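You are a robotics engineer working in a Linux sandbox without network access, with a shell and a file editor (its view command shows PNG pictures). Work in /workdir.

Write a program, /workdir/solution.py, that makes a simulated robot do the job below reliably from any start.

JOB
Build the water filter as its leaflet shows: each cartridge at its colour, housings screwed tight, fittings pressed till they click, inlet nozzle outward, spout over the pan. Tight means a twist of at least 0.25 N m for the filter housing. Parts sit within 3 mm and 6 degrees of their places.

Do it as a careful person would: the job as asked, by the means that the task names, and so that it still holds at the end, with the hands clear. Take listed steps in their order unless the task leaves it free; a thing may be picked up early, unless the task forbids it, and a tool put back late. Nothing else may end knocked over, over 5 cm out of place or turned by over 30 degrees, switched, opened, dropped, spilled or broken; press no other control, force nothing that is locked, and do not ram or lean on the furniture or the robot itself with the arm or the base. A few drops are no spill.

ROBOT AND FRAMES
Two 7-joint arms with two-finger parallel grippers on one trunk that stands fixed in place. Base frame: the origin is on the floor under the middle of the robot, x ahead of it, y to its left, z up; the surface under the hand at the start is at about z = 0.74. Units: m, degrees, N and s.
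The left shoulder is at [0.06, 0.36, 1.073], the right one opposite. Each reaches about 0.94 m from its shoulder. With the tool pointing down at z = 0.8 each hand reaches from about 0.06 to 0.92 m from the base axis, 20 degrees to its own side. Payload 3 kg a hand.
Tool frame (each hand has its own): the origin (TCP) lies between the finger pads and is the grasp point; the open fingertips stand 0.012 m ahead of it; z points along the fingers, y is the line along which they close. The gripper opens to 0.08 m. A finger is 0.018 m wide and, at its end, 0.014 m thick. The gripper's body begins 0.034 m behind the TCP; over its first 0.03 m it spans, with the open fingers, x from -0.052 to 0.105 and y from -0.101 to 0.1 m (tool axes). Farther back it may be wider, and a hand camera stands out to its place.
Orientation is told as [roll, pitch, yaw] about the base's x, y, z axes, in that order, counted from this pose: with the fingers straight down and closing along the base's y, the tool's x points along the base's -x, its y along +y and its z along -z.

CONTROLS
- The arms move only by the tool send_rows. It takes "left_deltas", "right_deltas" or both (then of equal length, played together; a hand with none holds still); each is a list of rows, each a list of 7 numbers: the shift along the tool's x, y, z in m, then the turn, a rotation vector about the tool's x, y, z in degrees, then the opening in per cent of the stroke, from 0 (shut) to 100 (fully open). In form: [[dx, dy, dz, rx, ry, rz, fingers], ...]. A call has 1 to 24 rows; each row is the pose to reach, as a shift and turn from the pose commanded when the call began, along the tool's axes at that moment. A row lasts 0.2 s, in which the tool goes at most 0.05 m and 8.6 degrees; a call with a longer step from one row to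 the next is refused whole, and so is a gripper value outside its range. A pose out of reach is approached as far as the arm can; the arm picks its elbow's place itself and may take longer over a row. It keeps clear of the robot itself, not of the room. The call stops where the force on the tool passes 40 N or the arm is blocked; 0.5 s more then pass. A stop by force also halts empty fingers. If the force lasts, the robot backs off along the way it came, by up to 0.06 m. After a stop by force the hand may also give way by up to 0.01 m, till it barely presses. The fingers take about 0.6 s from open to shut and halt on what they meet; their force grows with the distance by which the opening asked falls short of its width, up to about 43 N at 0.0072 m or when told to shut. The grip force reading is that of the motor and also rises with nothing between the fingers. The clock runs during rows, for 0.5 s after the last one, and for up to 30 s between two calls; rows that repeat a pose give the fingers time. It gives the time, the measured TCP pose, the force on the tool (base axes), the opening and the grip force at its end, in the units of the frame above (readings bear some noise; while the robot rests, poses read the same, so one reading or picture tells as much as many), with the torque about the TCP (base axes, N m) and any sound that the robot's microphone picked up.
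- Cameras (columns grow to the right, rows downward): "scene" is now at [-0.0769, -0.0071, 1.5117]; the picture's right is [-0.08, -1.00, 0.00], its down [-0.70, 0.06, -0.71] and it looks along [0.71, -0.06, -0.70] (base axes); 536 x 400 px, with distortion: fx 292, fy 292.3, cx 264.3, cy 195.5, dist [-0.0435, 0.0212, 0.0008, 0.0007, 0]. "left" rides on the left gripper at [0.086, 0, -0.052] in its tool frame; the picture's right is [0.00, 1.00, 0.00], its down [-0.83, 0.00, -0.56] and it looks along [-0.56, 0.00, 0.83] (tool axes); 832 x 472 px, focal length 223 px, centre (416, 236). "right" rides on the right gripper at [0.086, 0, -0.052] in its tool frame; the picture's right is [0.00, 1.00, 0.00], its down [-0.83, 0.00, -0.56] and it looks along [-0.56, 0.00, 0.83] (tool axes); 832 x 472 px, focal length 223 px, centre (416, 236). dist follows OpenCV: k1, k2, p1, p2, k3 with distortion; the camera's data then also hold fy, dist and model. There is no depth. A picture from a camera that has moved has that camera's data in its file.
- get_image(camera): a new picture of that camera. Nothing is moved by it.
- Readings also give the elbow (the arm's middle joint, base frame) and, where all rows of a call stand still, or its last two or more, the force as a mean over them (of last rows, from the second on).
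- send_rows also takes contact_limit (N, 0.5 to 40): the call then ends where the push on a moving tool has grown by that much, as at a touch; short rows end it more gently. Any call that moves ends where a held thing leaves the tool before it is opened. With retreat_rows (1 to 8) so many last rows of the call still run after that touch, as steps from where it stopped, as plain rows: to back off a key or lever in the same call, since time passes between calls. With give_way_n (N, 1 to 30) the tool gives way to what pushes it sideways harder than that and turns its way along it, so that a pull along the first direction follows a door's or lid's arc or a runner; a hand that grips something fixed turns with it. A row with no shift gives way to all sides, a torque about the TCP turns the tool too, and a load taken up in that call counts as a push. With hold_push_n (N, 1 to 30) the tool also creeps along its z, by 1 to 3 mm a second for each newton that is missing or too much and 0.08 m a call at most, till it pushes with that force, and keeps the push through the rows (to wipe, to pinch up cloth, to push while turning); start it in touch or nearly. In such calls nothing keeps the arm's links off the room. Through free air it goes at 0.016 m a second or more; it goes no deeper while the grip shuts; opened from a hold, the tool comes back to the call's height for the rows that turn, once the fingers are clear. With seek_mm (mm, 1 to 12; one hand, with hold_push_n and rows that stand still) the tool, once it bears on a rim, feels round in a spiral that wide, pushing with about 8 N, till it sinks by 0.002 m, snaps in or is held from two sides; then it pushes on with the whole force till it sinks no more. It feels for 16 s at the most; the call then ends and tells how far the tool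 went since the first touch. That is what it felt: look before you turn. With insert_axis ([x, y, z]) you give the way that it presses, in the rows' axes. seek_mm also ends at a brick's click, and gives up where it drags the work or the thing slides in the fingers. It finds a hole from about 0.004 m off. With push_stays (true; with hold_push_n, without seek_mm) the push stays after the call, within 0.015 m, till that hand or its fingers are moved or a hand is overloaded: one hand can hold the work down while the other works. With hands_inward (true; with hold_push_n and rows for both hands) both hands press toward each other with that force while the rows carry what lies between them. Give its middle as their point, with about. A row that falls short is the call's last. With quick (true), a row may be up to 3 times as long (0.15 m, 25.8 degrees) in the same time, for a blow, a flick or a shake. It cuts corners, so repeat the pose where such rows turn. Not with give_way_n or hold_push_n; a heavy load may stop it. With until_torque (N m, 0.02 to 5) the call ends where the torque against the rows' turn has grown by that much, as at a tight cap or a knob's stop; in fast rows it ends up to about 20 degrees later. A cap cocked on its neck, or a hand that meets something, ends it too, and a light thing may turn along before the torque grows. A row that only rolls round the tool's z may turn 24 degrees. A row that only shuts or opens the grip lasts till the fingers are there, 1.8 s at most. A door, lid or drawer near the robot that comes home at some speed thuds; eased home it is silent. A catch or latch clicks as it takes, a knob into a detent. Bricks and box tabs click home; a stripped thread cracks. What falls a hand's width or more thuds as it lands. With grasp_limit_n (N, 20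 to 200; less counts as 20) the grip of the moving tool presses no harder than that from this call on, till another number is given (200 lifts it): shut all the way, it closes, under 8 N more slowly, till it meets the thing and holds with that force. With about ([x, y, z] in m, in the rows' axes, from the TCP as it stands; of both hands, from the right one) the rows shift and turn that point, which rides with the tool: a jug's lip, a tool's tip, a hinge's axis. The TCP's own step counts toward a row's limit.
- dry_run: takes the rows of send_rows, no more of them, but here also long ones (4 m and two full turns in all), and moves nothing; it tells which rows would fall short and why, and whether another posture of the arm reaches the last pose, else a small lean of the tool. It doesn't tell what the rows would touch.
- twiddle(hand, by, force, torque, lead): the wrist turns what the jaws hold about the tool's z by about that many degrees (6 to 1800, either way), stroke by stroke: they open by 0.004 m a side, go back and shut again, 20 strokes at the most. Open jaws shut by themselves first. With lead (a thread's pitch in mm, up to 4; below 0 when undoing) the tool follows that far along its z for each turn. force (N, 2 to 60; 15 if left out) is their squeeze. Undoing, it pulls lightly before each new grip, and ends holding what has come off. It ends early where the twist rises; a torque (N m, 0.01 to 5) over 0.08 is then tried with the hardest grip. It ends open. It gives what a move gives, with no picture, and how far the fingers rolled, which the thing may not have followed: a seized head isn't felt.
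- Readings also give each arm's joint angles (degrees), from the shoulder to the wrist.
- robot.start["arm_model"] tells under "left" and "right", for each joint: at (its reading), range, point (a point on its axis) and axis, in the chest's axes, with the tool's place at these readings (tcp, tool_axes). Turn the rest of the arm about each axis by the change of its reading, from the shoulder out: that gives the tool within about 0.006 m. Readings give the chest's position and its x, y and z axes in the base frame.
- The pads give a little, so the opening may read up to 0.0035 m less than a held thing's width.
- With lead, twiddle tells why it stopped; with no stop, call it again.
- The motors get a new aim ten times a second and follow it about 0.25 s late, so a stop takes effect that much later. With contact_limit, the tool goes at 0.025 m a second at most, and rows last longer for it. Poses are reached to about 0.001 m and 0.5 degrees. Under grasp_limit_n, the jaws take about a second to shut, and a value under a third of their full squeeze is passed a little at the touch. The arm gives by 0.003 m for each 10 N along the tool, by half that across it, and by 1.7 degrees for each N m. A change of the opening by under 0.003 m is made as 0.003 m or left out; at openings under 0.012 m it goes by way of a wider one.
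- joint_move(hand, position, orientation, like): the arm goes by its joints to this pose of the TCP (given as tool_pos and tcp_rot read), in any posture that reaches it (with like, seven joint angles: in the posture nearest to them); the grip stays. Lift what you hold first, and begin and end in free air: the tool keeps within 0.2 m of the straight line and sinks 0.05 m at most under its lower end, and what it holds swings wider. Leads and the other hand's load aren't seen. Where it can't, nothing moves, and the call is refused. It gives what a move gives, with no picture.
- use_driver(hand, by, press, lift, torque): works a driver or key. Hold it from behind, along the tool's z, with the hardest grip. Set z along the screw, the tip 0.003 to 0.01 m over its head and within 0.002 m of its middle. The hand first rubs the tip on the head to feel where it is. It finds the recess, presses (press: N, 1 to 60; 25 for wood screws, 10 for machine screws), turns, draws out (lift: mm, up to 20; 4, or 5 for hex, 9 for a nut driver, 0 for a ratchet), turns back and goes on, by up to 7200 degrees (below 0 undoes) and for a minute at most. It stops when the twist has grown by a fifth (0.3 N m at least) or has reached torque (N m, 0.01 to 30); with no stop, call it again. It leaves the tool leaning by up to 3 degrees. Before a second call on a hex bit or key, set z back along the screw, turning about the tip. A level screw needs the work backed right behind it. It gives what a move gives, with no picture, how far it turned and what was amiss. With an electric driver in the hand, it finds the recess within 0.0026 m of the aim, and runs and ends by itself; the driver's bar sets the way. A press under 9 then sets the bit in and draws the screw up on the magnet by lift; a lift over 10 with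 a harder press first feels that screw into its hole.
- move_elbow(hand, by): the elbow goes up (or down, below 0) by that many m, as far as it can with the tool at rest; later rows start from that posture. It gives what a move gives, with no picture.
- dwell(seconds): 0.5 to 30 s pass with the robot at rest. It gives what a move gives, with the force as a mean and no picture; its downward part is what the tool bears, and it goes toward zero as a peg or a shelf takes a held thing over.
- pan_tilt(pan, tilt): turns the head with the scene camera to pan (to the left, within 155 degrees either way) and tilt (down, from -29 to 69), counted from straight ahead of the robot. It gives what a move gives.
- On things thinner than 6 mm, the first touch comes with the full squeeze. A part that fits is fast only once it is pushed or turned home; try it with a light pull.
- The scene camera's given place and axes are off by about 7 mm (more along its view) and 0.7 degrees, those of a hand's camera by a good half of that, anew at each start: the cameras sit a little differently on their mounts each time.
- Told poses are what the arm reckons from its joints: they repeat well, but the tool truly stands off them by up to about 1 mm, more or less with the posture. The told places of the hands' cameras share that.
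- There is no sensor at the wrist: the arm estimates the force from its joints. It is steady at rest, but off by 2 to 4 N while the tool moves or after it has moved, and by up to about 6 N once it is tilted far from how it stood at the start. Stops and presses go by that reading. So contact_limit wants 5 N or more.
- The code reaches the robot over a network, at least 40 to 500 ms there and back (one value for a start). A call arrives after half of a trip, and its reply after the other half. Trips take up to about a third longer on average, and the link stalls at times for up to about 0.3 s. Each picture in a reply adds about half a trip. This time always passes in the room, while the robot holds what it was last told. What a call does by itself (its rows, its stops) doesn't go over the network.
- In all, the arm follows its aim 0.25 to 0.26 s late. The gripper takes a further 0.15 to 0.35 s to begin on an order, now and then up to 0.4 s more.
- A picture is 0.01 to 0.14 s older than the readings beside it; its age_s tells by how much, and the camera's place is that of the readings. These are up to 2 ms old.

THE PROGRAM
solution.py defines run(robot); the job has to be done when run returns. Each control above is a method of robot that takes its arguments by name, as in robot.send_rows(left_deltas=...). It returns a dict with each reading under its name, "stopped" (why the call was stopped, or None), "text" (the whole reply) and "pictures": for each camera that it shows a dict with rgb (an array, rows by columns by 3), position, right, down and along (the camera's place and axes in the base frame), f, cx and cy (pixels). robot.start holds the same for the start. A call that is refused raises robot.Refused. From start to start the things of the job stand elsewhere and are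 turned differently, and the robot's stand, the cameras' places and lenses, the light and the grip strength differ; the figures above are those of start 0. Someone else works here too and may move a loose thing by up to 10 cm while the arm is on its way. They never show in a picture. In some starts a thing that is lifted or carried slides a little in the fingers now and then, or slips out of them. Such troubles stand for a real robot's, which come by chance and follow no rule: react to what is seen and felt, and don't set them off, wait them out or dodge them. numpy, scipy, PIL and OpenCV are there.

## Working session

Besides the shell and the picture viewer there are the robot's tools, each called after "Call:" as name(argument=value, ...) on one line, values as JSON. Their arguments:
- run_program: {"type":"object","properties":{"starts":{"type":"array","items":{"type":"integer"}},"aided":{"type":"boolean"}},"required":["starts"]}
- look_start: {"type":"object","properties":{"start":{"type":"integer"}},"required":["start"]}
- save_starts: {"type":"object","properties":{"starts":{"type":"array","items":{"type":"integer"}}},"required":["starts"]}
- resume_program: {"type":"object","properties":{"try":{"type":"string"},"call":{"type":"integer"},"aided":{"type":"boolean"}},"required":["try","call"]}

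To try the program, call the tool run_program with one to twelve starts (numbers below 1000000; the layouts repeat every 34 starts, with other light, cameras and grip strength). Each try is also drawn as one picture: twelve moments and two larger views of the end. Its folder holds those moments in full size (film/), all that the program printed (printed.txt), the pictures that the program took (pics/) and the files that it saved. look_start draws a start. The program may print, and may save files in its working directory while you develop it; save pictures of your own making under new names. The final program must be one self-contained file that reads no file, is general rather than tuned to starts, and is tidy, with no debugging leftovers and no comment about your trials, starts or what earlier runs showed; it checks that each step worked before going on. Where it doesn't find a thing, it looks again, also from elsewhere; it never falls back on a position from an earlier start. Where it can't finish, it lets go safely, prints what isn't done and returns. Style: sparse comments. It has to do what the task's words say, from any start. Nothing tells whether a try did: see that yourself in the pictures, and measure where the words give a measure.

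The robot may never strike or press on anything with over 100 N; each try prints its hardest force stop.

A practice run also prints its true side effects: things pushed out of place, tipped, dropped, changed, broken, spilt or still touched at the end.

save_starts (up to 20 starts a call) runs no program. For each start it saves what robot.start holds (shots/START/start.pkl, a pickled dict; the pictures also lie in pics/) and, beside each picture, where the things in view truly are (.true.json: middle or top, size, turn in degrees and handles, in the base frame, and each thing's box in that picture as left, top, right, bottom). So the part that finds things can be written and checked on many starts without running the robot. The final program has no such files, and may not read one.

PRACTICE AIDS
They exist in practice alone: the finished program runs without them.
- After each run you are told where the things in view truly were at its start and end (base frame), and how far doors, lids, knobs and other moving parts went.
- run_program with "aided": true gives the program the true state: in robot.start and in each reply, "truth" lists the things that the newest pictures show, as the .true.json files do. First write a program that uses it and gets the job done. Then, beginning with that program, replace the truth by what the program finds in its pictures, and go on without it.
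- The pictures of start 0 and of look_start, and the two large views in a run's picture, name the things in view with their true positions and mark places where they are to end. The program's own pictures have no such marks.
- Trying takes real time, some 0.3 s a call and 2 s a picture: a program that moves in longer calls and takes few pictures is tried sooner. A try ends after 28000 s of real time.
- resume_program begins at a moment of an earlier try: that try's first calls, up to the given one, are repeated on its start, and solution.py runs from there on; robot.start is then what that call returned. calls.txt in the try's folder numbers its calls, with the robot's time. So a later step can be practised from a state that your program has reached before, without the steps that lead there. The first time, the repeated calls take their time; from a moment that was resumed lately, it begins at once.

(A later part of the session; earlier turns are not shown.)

```bash
cd /workdir; ls; ls src dev runs; wc -l src/*.py dev/*.py
```

```text
dev
pics
runs
shots
solution.py
src
start0
dev:
arm0.py
b.sh
ba.py
base.py
build0.sh
cache
d1L.pkl
d1R.pkl
data.py
data7.py
devlog.py
devstart.py
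dims.py
e1.py
e10.py
e11.py
e2.py
e3.py
e4.py
e4lib.py
e5.py
e6.py
e7.py
e8.py
e9.py
fitparts.py
geom.py
inv.py
lg.sh
lib.py
m1.py
m2.py
m3.py
m4.py
m5.py
meas.py
plan_t.py
view.py

runs:
002_start0
003_start1
004_start2
004_start3
005_start0
005_start1
005_start10
005_start11
005_start14
005_start15
005_start4
005_start5
005_start6
005_start7
005_start8
005_start9
006_start1
007_start3
007_start4
007_start8
008_start0
009_start0
010_start10
011_start10
012_start15
012_start8
013_start8
014_start2
014_start8
015_start2
015_start3
016_start0
016_start1
017_start0
017_start1
018_start1

src:
a_geom.py
b_models.py
c_vision.py
d_arm.py
e_bench.py
f_plan.py
   235 src/a_geom.py
   152 src/b_models.py
   377 src/c_vision.py
   243 src/d_arm.py
    61 src/e_bench.py
   146 src/f_plan.py
    73 dev/arm0.py
    44 dev/ba.py
    43 dev/base.py
    10 dev/data.py
    14 dev/data7.py
    19 dev/devlog.py
    19 dev/devstart.py
    52 dev/dims.py
    22 dev/e1.py
    26 dev/e10.py
    17 dev/e11.py
    57 dev/e2.py
    31 dev/e3.py
    22 dev/e4.py
   107 dev/e4lib.py
    14 dev/e5.py
    17 dev/e6.py
     9 dev/e7.py
    39 dev/e8.py
    44 dev/e9.py
    36 dev/fitparts.py
   181 dev/geom.py
    27 dev/inv.py
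    71 dev/lib.py
    32 dev/m1.py
    11 dev/m2.py
    38 dev/m3.py
    10 dev/m4.py
     6 dev/m5.py
    64 dev/meas.py
    32 dev/plan_t.py
     9 dev/view.py
  2410 total
```

```bash
cd /workdir; cat src/a_geom.py src/b_models.py
```

```text
import copy
import itertools

import cv2
import numpy as np
from scipy import ndimage
from scipy.optimize import least_squares
from scipy.spatial.transform import Rotation

# Geometry. Poses are 4x4 matrices, single or stacked; shapes are written in mm and held in m.

X, Y, Z = np.eye(3)
SAME = np.eye(4)
RANDOM = np.random.default_rng(0)


def norm(v):
    return np.linalg.norm(v, axis=-1)


def unit(v):
    return v / (norm(v)[..., None] + 1e-12)


def frame(R=np.eye(3), p=(0, 0, 0)):
    T = np.tile(SAME, np.broadcast_shapes(np.shape(R)[:-2], np.shape(p)[:-1]) + (1, 1))
    T[..., :3, :3], T[..., :3, 3] = R, p
    return T


def place(T):
    return T[..., :3, 3]


def shift(*p):
    return frame(p=p[0] if len(p) == 1 else p)


def lifted(poses, height):
    return shift(Z * np.asarray(height)[..., None]) @ poses


def spin(vector):
    vector = np.asarray(vector, float)
    return frame(Rotation.from_rotvec(vector.reshape(-1, 3)).as_matrix().reshape(*vector.shape, 3))


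def turn(axis, degrees):
    return spin(unit(np.asarray(axis, float)) * np.radians(degrees)[..., None])


def inverse(T):
    R = T[..., :3, :3].swapaxes(-1, -2)
    return frame(R, -(R @ T[..., :3, 3:])[..., 0])


def apply(T, points):
    return np.asarray(points) @ T[..., :3, :3].swapaxes(-1, -2) + (place(T) if T.ndim == 2 else place(T)[..., None, :])


def rotvec(T):
    return Rotation.from_matrix(T[..., :3, :3].reshape(-1, 3, 3)).as_rotvec().reshape(*T.shape[:-2], 3)


def angle(a, b):
    return np.degrees(np.arccos(np.clip((unit(a) * unit(b)).sum(-1), -1, 1)))


def swing(a, b):
    """The smallest turn that takes direction a to direction b."""
    return turn(np.cross(a, b) + 1e-9 * np.cross(a, [0.6, 0.8, 1e-3]), angle(a, b))


def about(point, T):
    return shift(point) @ T @ shift(-np.asarray(point))


def nudge(T, step):
    """T shifted by step[:3] and turned about its own origin by step[3:], along the outer axes."""
    return shift(step[..., :3]) @ about(place(T), spin(step[..., 3:])) @ T


def between(a, b, share):
    step = np.r_[place(b) - place(a), rotvec(b @ inverse(a))]
    return nudge(a, np.asarray(share)[..., None] * step)


def spread(half, step):
    n = max(1, int(2 * half / step))
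    return (np.arange(n) + 0.5) / n * 2 - 1


def circle(radius, step, least=6):
    a = np.linspace(0, 2 * np.pi, max(least, int(2 * np.pi * radius / step)), endpoint=False)
    return np.c_[np.cos(a), np.sin(a), a * 0]


class Solid:
    """A box, or a cylinder along its own z that may be hollow."""

    def __init__(self, pose, half, colour, is_round=False, bore=0.0):
        self.pose, self.half, self.colour, self.is_round, self.bore = pose, np.array(half), colour, is_round, bore

    def moved(self, T):
        return Solid(T @ self.pose, self.half, self.colour, self.is_round, self.bore)

    def local(self, points):
        return (points - place(self.pose)) @ self.pose[:3, :3]

    def corners(self):
        return apply(self.pose, self.half * list(itertools.product((-1, 1), repeat=3)))

    def distance(self, points):
        x, y, z = np.moveaxis(self.local(points), -1, 0)
        if self.is_round:
            radius = np.sqrt(x * x + y * y)
            x, y = np.maximum(radius - self.half[0], (self.bore or -1) - radius), -1
        else:
            x, y = abs(x) - self.half[0], abs(y) - self.half[1]
        z = abs(z) - self.half[2]
        outside = np.sqrt(np.maximum(x, 0) ** 2 + np.maximum(y, 0) ** 2 + np.maximum(z, 0) ** 2)
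        return outside + np.minimum(np.maximum(np.maximum(x, y), z), 0)

    def cast(self, eye, rays, shrink=0.0):
        """The multiple of each ray at which it first meets the solid, or infinity."""
        o = np.moveaxis(self.local(eye), -1, 0)
        d = np.moveaxis(rays @ self.pose[:3, :3], -1, 0) + 1e-12
        half, enter, leave = self.half - shrink, -np.inf, np.inf
        for k in (2,) if self.is_round else (0, 1, 2):
            middle, span = -o[k] / d[k], half[k] / abs(d[k])
            enter, leave = np.maximum(enter, middle - span), np.minimum(leave, middle + span)
        if self.is_round:
            square = d[0] ** 2 + d[1] ** 2
            middle = -(o[0] * d[0] + o[1] * d[1]) / square
            miss = o[0] ** 2 + o[1] ** 2 - middle ** 2 * square
            span = np.sqrt(np.maximum(half[0] ** 2 - miss, 0) / square)
            enter, leave = np.maximum(enter, middle - span), np.minimum(leave, middle + span)
            if self.bore:
                span = np.sqrt(np.maximum((self.bore + shrink) ** 2 - miss, 0) / square)
                enter = np.where(abs(enter - middle) < span, middle + span, enter)
        return np.where((enter < leave) & (enter > 0), enter, np.inf)

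    def outline(self, eye, step):
        """Points and directions along the edges and the silhouette, hidden ones too."""
        points, along = [], []
        if self.is_round:
            for radius, end in itertools.product(filter(None, (self.half[0], self.bore)), (-1, 1)):
                ring = circle(radius, step, 12)
                points.append(ring * radius + Z * end * self.half[2])
                along.append(np.cross(Z, ring))
            o, t = self.local(eye), spread(self.half[2], step)
            for side in (-1, 1):
                a = np.arctan2(o[1], o[0]) + side * np.arccos(min(1, self.half[0] / (np.hypot(o[0], o[1]) + 1e-9)))
                points.append(np.c_[t * 0 + np.cos(a), t * 0 + np.sin(a), t] * self.half)
                along.append(np.tile(Z, (len(t), 1)))
        else:
            for k, u, v in itertools.product(range(3), (-1, 1), (-1, 1)):
                t = spread(self.half[k], step)
                points.append(np.roll(np.c_[t, t * 0 + u, t * 0 + v], k, 1) * self.half)
                along.append(np.tile(np.eye(3)[k], (len(t), 1)))
        return apply(self.pose, np.vstack(points)), np.vstack(along) @ self.pose[:3, :3].T

    def patches(self, step):
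        """Middles of small pieces of the surface, and their outward areas."""
        points, areas, (a, _, h) = [], [], self.half
        if self.is_round:
            heights = spread(h, step) * h
            for (radius, side), z in itertools.product(((a, 1), (self.bore, -1))[:1 + bool(self.bore)], heights):
                ring = circle(radius, step)
                points.append(ring * radius + Z * z)
                areas.append(ring * side * 4 * np.pi * radius * h / len(ring) / len(heights))
            radii = (a + self.bore) / 2 + spread((a - self.bore) / 2, step) * (a - self.bore) / 2
            for radius, end in itertools.product(radii, (-1, 1)):
                ring = circle(radius, step, 3)
                points.append(ring * radius + Z * end * h)
                areas.append(ring * 0 + Z * end * 2 * np.pi * radius * (a - self.bore) / len(ring) / len(radii))
        else:
            for k, end in itertools.product(range(3), (-1, 1)):
                _, b, c = np.roll(self.half, -k)
                face = np.roll(list(itertools.product([end], spread(b, step), spread(c, step))), k, 1)
                points.append(face * self.half)
                areas.append(face * 0 + np.eye(3)[k] * end * 4 * b * c / len(face))
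        return apply(self.pose, np.vstack(points)), np.vstack(areas) @ self.pose[:3, :3].T


def rod(a, b, diameter, colour='', bore=0.0):
    a, b = np.array(a) / 1e3, np.array(b) / 1e3
    half = diameter / 2e3, diameter / 2e3, norm(b - a) / 2
    return Solid(shift((a + b) / 2) @ swing(Z, unit(b - a)), half, colour, True, bore / 2e3)


def post(z0, z1, diameter, colour='', bore=0.0, at=(0, 0)):
    return rod((*at, z0), (*at, z1), diameter, colour, bore)


def block(xs, ys, zs, colour=''):
    bounds = np.array([xs, ys, zs]) / 1e3
    return Solid(shift(bounds.mean(1)), abs(bounds[:, 1] - bounds[:, 0]) / 2, colour)


def moved(T, solids):
    return [solid.moved(T) for solid in solids]


def distance(solids, points):
    return np.min([solid.distance(points) for solid in solids], 0)


def cast(solids, eye, rays, shrink=0.0):
    return np.min([solid.cast(eye, rays, shrink) for solid in solids], 0)


class Cloud:
    """Points all over some solids, in small groups, for testing many poses against obstacles at once."""

    def __init__(self, solids, step):
        points = np.vstack([p for s in solids for p in (s.patches(step)[0], s.outline(X, step)[0])])
        self.points = points[distance(solids, points) > -1e-4]
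        groups = [self.points]
        while len(groups[0]) > 24:
            groups = [half for g in groups for half in np.array_split(g[g[:, np.ptp(g, axis=0).argmax()].argsort()], 2)]
        self.groups = np.array([np.resize(g, groups[0].shape) for g in groups])
        self.middles = self.groups.mean(1)
        self.radii = norm(self.groups - self.middles[:, None]).max(1)

    def clearance(self, poses, obstacles, cap=0.02):
        """The least distance to the obstacles at each pose; it is exact up to cap, unless they overlap by far."""
        poses = poses.reshape(-1, 4, 4)
        least, size = np.full(len(poses), cap), norm(self.points).max()
        for solid in obstacles:
            near = np.flatnonzero((solid.distance(place(poses)) < size + least) & (least > min(cap, 0) - 0.002))
            if len(near):
                n, g = np.nonzero(solid.distance(apply(poses[near], self.middles)) < self.radii + least[near, None])
                np.minimum.at(least, near[n], solid.distance(apply(poses[near[n]], self.groups[g])).min(1))
        return least


# The things. Places are in the frame of the filter's base: origin under its middle, z from the floor.

TABLE = 0.740
BOSSES = [(40, 125), (40, 40), (40, -45)]
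RING_STANDS = [(-45, 340), (-45, 250), (50, -365)]


def tray(x, y, wall, zs, colour, at=(0, 0)):
    sides = [block((s * (x - wall), s * x), (-y, y), zs, colour) for s in (-1, 1)]
    sides += [block((wall - x, x - wall), (s * (y - wall), s * y), zs, colour) for s in (-1, 1)]
    return moved(shift(at[0] / 1e3, at[1] / 1e3, 0), sides)


SOCKETS = [post(780, 793, 18.5, 'grey', 12, (-50, 150)),
           *[post(780, 791.3, 16.5, 'grey', 8.6, (-50, y)) for y in (110, 74, 44, 8, -24)],
           post(780, 791.4, 21.6, 'grey', 12.5, (-50, -66)), post(780, 797, 18.4, 'grey', 8.8, (45, -135)),
           *tray(34, 32, 3, (780, 784.4), 'grey', (-40, -135))]
MOUNTS = [solid for at in BOSSES for solid in (post(780, 791.7, 42.4, 'white', at=at), post(791.7, 808, 12.7, 'white', at=at))]
LABELS = [block((-5.75, 5.75), (y - 27.5, y + 27.5), (779.9, 780.3), colour)
          for (_, y), colour in zip(BOSSES, ('white', 'black', 'orange'))]
SLAB = [block((-81, 81), (-176, 176), (749, 779), 'any'), block((-79, 79), (-174, 174), (770, 780), 'pale')]
BOARD = [block((-90, 180), (-421, 421), (700, 749), 'board'),
         *[post(749, 760.5, 21, 'board', 8, (143, y)) for y in (128, 92, 48, 12, -45)],
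         post(749, 761.2, 25, 'board', 12, (143, -110)), post(749, 767, 18, 'board', 8, (155, -185)),
         *[solid for (x, y), d, w in [(at, 42.6, 28) for at in RING_STANDS] + [((135, -330), 18, 18)]
           for solid in (post(749, 760, d, 'board', at=(x, y)), block((x - 5, x + 5), (y - w, y + w), (749, 758), 'board'))]]
ROOM = [block((-500, 500), (-660, 640), (600, 740), 'table'),
        block((0, 30), (-900, 900), (0, 310), 'any').moved(shift(0.239, 0, TABLE) @ turn(Y, 30)),
        block((-600, 600), (635, 800), (0, 2000), 'any'),
        block((-74, 169), (-660, -441), (740, 820), 'any'), block((-107, 202), (-660, -474), (740, 840), 'any'),
        *[post(740, 820, 66, 'any', at=(x, -474)) for x in (-74, 169)]]
FIXED = ROOM + BOARD + SLAB + SOCKETS + MOUNTS + LABELS


def fingers(gap):
    g = gap * 500
    return [block((-x, x), (s * (g + y0), s * (g + y1)), zs, 'any') for s in (-1, 1) for x, y0, y1, zs in
            ((9, 0, 14, (-7, 12)), (10, 4, 19, (-14, -7)), (10.5, 5, 23, (-22, -14)), (10.5, 5, 26.5, (-40, -22)))]


def pads(gap):
    return [block((-9, 9), (s * gap * 500, s * (gap * 500 + 9)), (-5.2, 8.9), 'black') for s in (-1, 1)]


PALM = [block((-19, 19), (-99, 99), (-55, -41), 'any'), block((-23, 23), (-102, 102), (-112, -50), 'any'),
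        block((-14, 14), (-93, 93), (-42, -34), 'any'), block((-31, 31), (-60, 60), (-112, -62), 'any'),
        block((-52, 0), (-19, 19), (-82, -46), 'any'),
        block((-10, 10), (-16, 16), (-26, -3.5), 'any').moved(shift(0.086, 0, -0.052) @ turn(Y, -34.3)),
        rod((28, 0, -95), (90, 0, -70), 24, 'any'), post(-170, -110, 92, 'any'),
        *[rod((0, 0, -138), (40, y, -138), 50, 'any') for y in (-95, 95)]]


def sphere_points(n):
    k = np.arange(n) + 0.5
    z, a = 1 - 2 * k / n, k * np.pi * (3 - 5 ** 0.5)
    return np.c_[np.sqrt(1 - z * z) * np.cos(a), np.sqrt(1 - z * z) * np.sin(a), z]


DIRECTIONS = sphere_points(160)


class Kind:
    """What a part looks like and how it can be held. It is written upright on z = 0 and kept about its middle.

    turns is how many places round z look alike (0: all); with ends, it is the same upside down; it lies on a side that faces flat.
    A grip is two ends of the line that the pads press on, the width there, and the closing axis (None: any across z).
    tips are grips that only do for carrying it somewhere.
    key is the colour that gives it away, upright how much likelier it stands than not, homes the stands made for it.
    """

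    def __init__(self, name, solids, grips=(), key='', turns=0, ends=False, flat=X, upright=0.0, homes=(), tips=()):
        self.name, self.key, self.turns, self.ends, self.flat, self.upright = name, key, turns, ends, flat, upright
        heights = np.vstack([s.outline(X, 1)[0] for s in solids])[:, 2]
        self.middle = (heights.min() + heights.max()) / 2
        self.solids = moved(shift(0, 0, -self.middle), solids)
        self.grips, self.tips = ([(np.array(line) / 1e3 - Z * self.middle, width / 1e3, axis) for line, width, axis in g] for g in (grips, tips))
        self.homes = [self.standing(*home) for home in homes]
        self.seen = [s for s in self.solids if s.colour != 'clear']
        step = np.sqrt(sum(norm(s.patches(0.01)[1]).sum() for s in self.seen) / 300)
        pieces = [(*s.patches(step), s.colour) for s in self.seen]
        points, areas = np.vstack([p for p, _, _ in pieces]), np.vstack([a for _, a, _ in pieces])
        outer = distance(self.seen, points + unit(areas) * 3e-4) > 0
        self.points, self.areas = points[outer].astype(np.float32), areas[outer].astype(np.float32)
        self.colours = np.concatenate([[c] * len(p) for p, _, c in pieces])[outer]
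        lifted = self.points + unit(self.areas) * 3e-4
        self.open_to = np.isinf(cast(self.seen, lifted, DIRECTIONS[:, None]))
        self.cloud = Cloud(self.solids, max(0.003, step))
        self.radius = norm(self.cloud.points).max()

    def standing(self, x, y, z, yaw=0):
        return shift(x / 1e3, y / 1e3, z / 1e3 + self.middle) @ turn(Z, yaw)

    def levelled(self, pose):
        """The nearest pose in which the part could stand or lie on a level top."""
        up = pose[2, :3]
        sides = [self.flat, -self.flat] if self.turns else [unit(up * (1, 1, 0))]
        return pose @ swing(max([Z, -Z, *sides], key=lambda side: side @ up), up)

    def alike(self, pose):
        """Poses in which the part looks the same."""
        poses = pose @ turn(Z, np.arange(0, 360, 360 / (self.turns or 12)))
        return np.vstack([poses, poses @ turn(X, 180)]) if self.ends else poses


def girth(z0, z1, width, axis=None):
    return ((0, 0, z0), (0, 0, z1)), width, axis


def endwise(height, y=0):
    return ((0, y - 2.5, height / 2), (0, y + 2.5, height / 2)), height, Z


def cartridge(name, body, caps):
    return Kind(name + ' cartridge', [post(0, 4, 32.6, caps, 14.5), post(4, 91, 32, body, 14.5), post(91, 95, 32.6, caps, 14.5)],
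                [girth(4, 91, 32)], body, ends=True)


ARCH = [(0, 0, 32), (0, 0, 115), (-3.5, 0, 128), (-13, 0, 139), (-26, 0, 143.7), (-62, 0, 145), (-74, 0, 142),
        (-83, 0, 132.5), (-85.8, 0, 121), (-85.9, 0, 104)]
SPOUT = Kind('spout', [post(0, 9, 8, 'metal'), post(9, 32, 19, 'metal'), *[rod(a, b, 9.5, 'metal') for a, b in zip(ARCH, ARCH[1:])]],
             [girth(34, 115, 9.5, Y), girth(34, 115, 9.5, X), (((0, 0, 110), (-4, 0, 130)), 9.5, Y)],
             'metal', turns=1, flat=Y, homes=[(155, -185, 758, 15)])
LINK = Kind('link tube', [*[post(*sizes, 'white', at=(0, y)) for y in (-18, 18) for sizes in ((0, 9, 8), (9, 29, 15.2), (29, 30.8, 11))],
                          rod((0, -18, 22.8), (0, 18, 22.8), 10.2, 'blue')],
            [girth(9, 29, 51.2, Y), (((0, -9, 22.8), (0, 9, 22.8)), 10.2, X), *[(((0, y, 9), (0, y, 29)), 15.2, X) for y in (-18, 18)]],
            'blue', turns=2, tips=[endwise(30.8, -18), endwise(30.8, 18)])
SIEVE = Kind('inlet sieve', [post(0, 26, 11, 'red')], [girth(0, 26, 11)], 'red', ends=True, tips=[endwise(26)])
VALVE = Kind('tap valve', [post(0, 10.3, 12, 'brass'), post(10.3, 21.7, 17.6, 'brass'), post(21.7, 32, 7.5, 'brass')],
             [girth(10.3, 21.7, 17.6)], 'brass', tips=[endwise(32)])
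STOPPER = Kind('flush stopper', [post(0, 9, 8, 'black'), post(9, 24.7, 15.6, 'black')], [girth(9, 24.7, 15.6)], 'black',
               tips=[endwise(24.7)])
ELBOW = Kind('inlet elbow', [post(0, 28, 27, 'white', 20), post(28, 37.5, 27, 'white'), post(37.5, 40, 22.5, 'white'),
                             rod((0, 10, 32), (0, 27, 32), 13, 'white'), rod((0, 27, 32), (0, 30.7, 32), 11, 'red')],
             [girth(0, 37.5, 27)], 'white', turns=1, tips=[endwise(40)])
COLLAR = Kind('spout collar', [post(0, 5.5, 33, 'metal', 19.6), post(5.5, 9, 28, 'metal', 19.6)], [girth(0, 5.5, 33)],
              'metal', upright=0.15, homes=[(135, -330, 758)])
PAN = Kind('drip pan', [block((-27.4, 27.4), (-25.3, 25.3), (0, 2.5), 'black'), *tray(29.7, 27.6, 2.3, (0, 18), 'black')],
           [girth(0, 18, 56, Y), girth(0, 18, 60, X)], 'black', turns=2, upright=0.15)
KNOB = Kind('tap knob', [post(0, 11, 29.5, 'blue', 8), post(11, 15, 29.5, 'blue'), post(15, 17, 26.5, 'blue')],
            [girth(0, 15, 29.5)], 'blue', upright=0.15)
RING = Kind('sealing ring', [post(0, 4, 54, 'black', 44)], [((way * 23.6, way * 23.6 + Z * 4), 7.2, way) for way in circle(1, 1, 24)],
            'black', ends=True, homes=[(x, y, 758) for x, y in RING_STANDS])
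GRID = Kind('drip grid', [*[block((x - 2, x + 2), (-24, 24), (10, 12.5), 'metal') for x in range(-24, 25, 8)],
                          *[block((-26, 26), (s * 20, s * 23.5), (0, 10), 'metal') for s in (-1, 1)],
                          block((-10, 10), (-1.25, 1.25), (12.5, 24.5), 'metal')],
            [girth(12.5, 24.5, 2.5, Y), girth(0, 12.5, 48, Y)], 'metal', turns=2, upright=0.1)
CARTRIDGES = [cartridge('sediment', 'white', 'blue'), cartridge('carbon', 'black', 'white'), cartridge('mineral', 'orange', 'white')]
HOUSING = Kind('filter housing', [post(0, 14, 55.3, 'blue', 46), post(14, 104.4, 51, 'clear', 46),
                                  post(104.4, 118, 55.3, 'blue'), post(118, 121, 51, 'blue')],
               [girth(104.4, 118, 55.3), girth(22, 103, 51)], 'blue')
```

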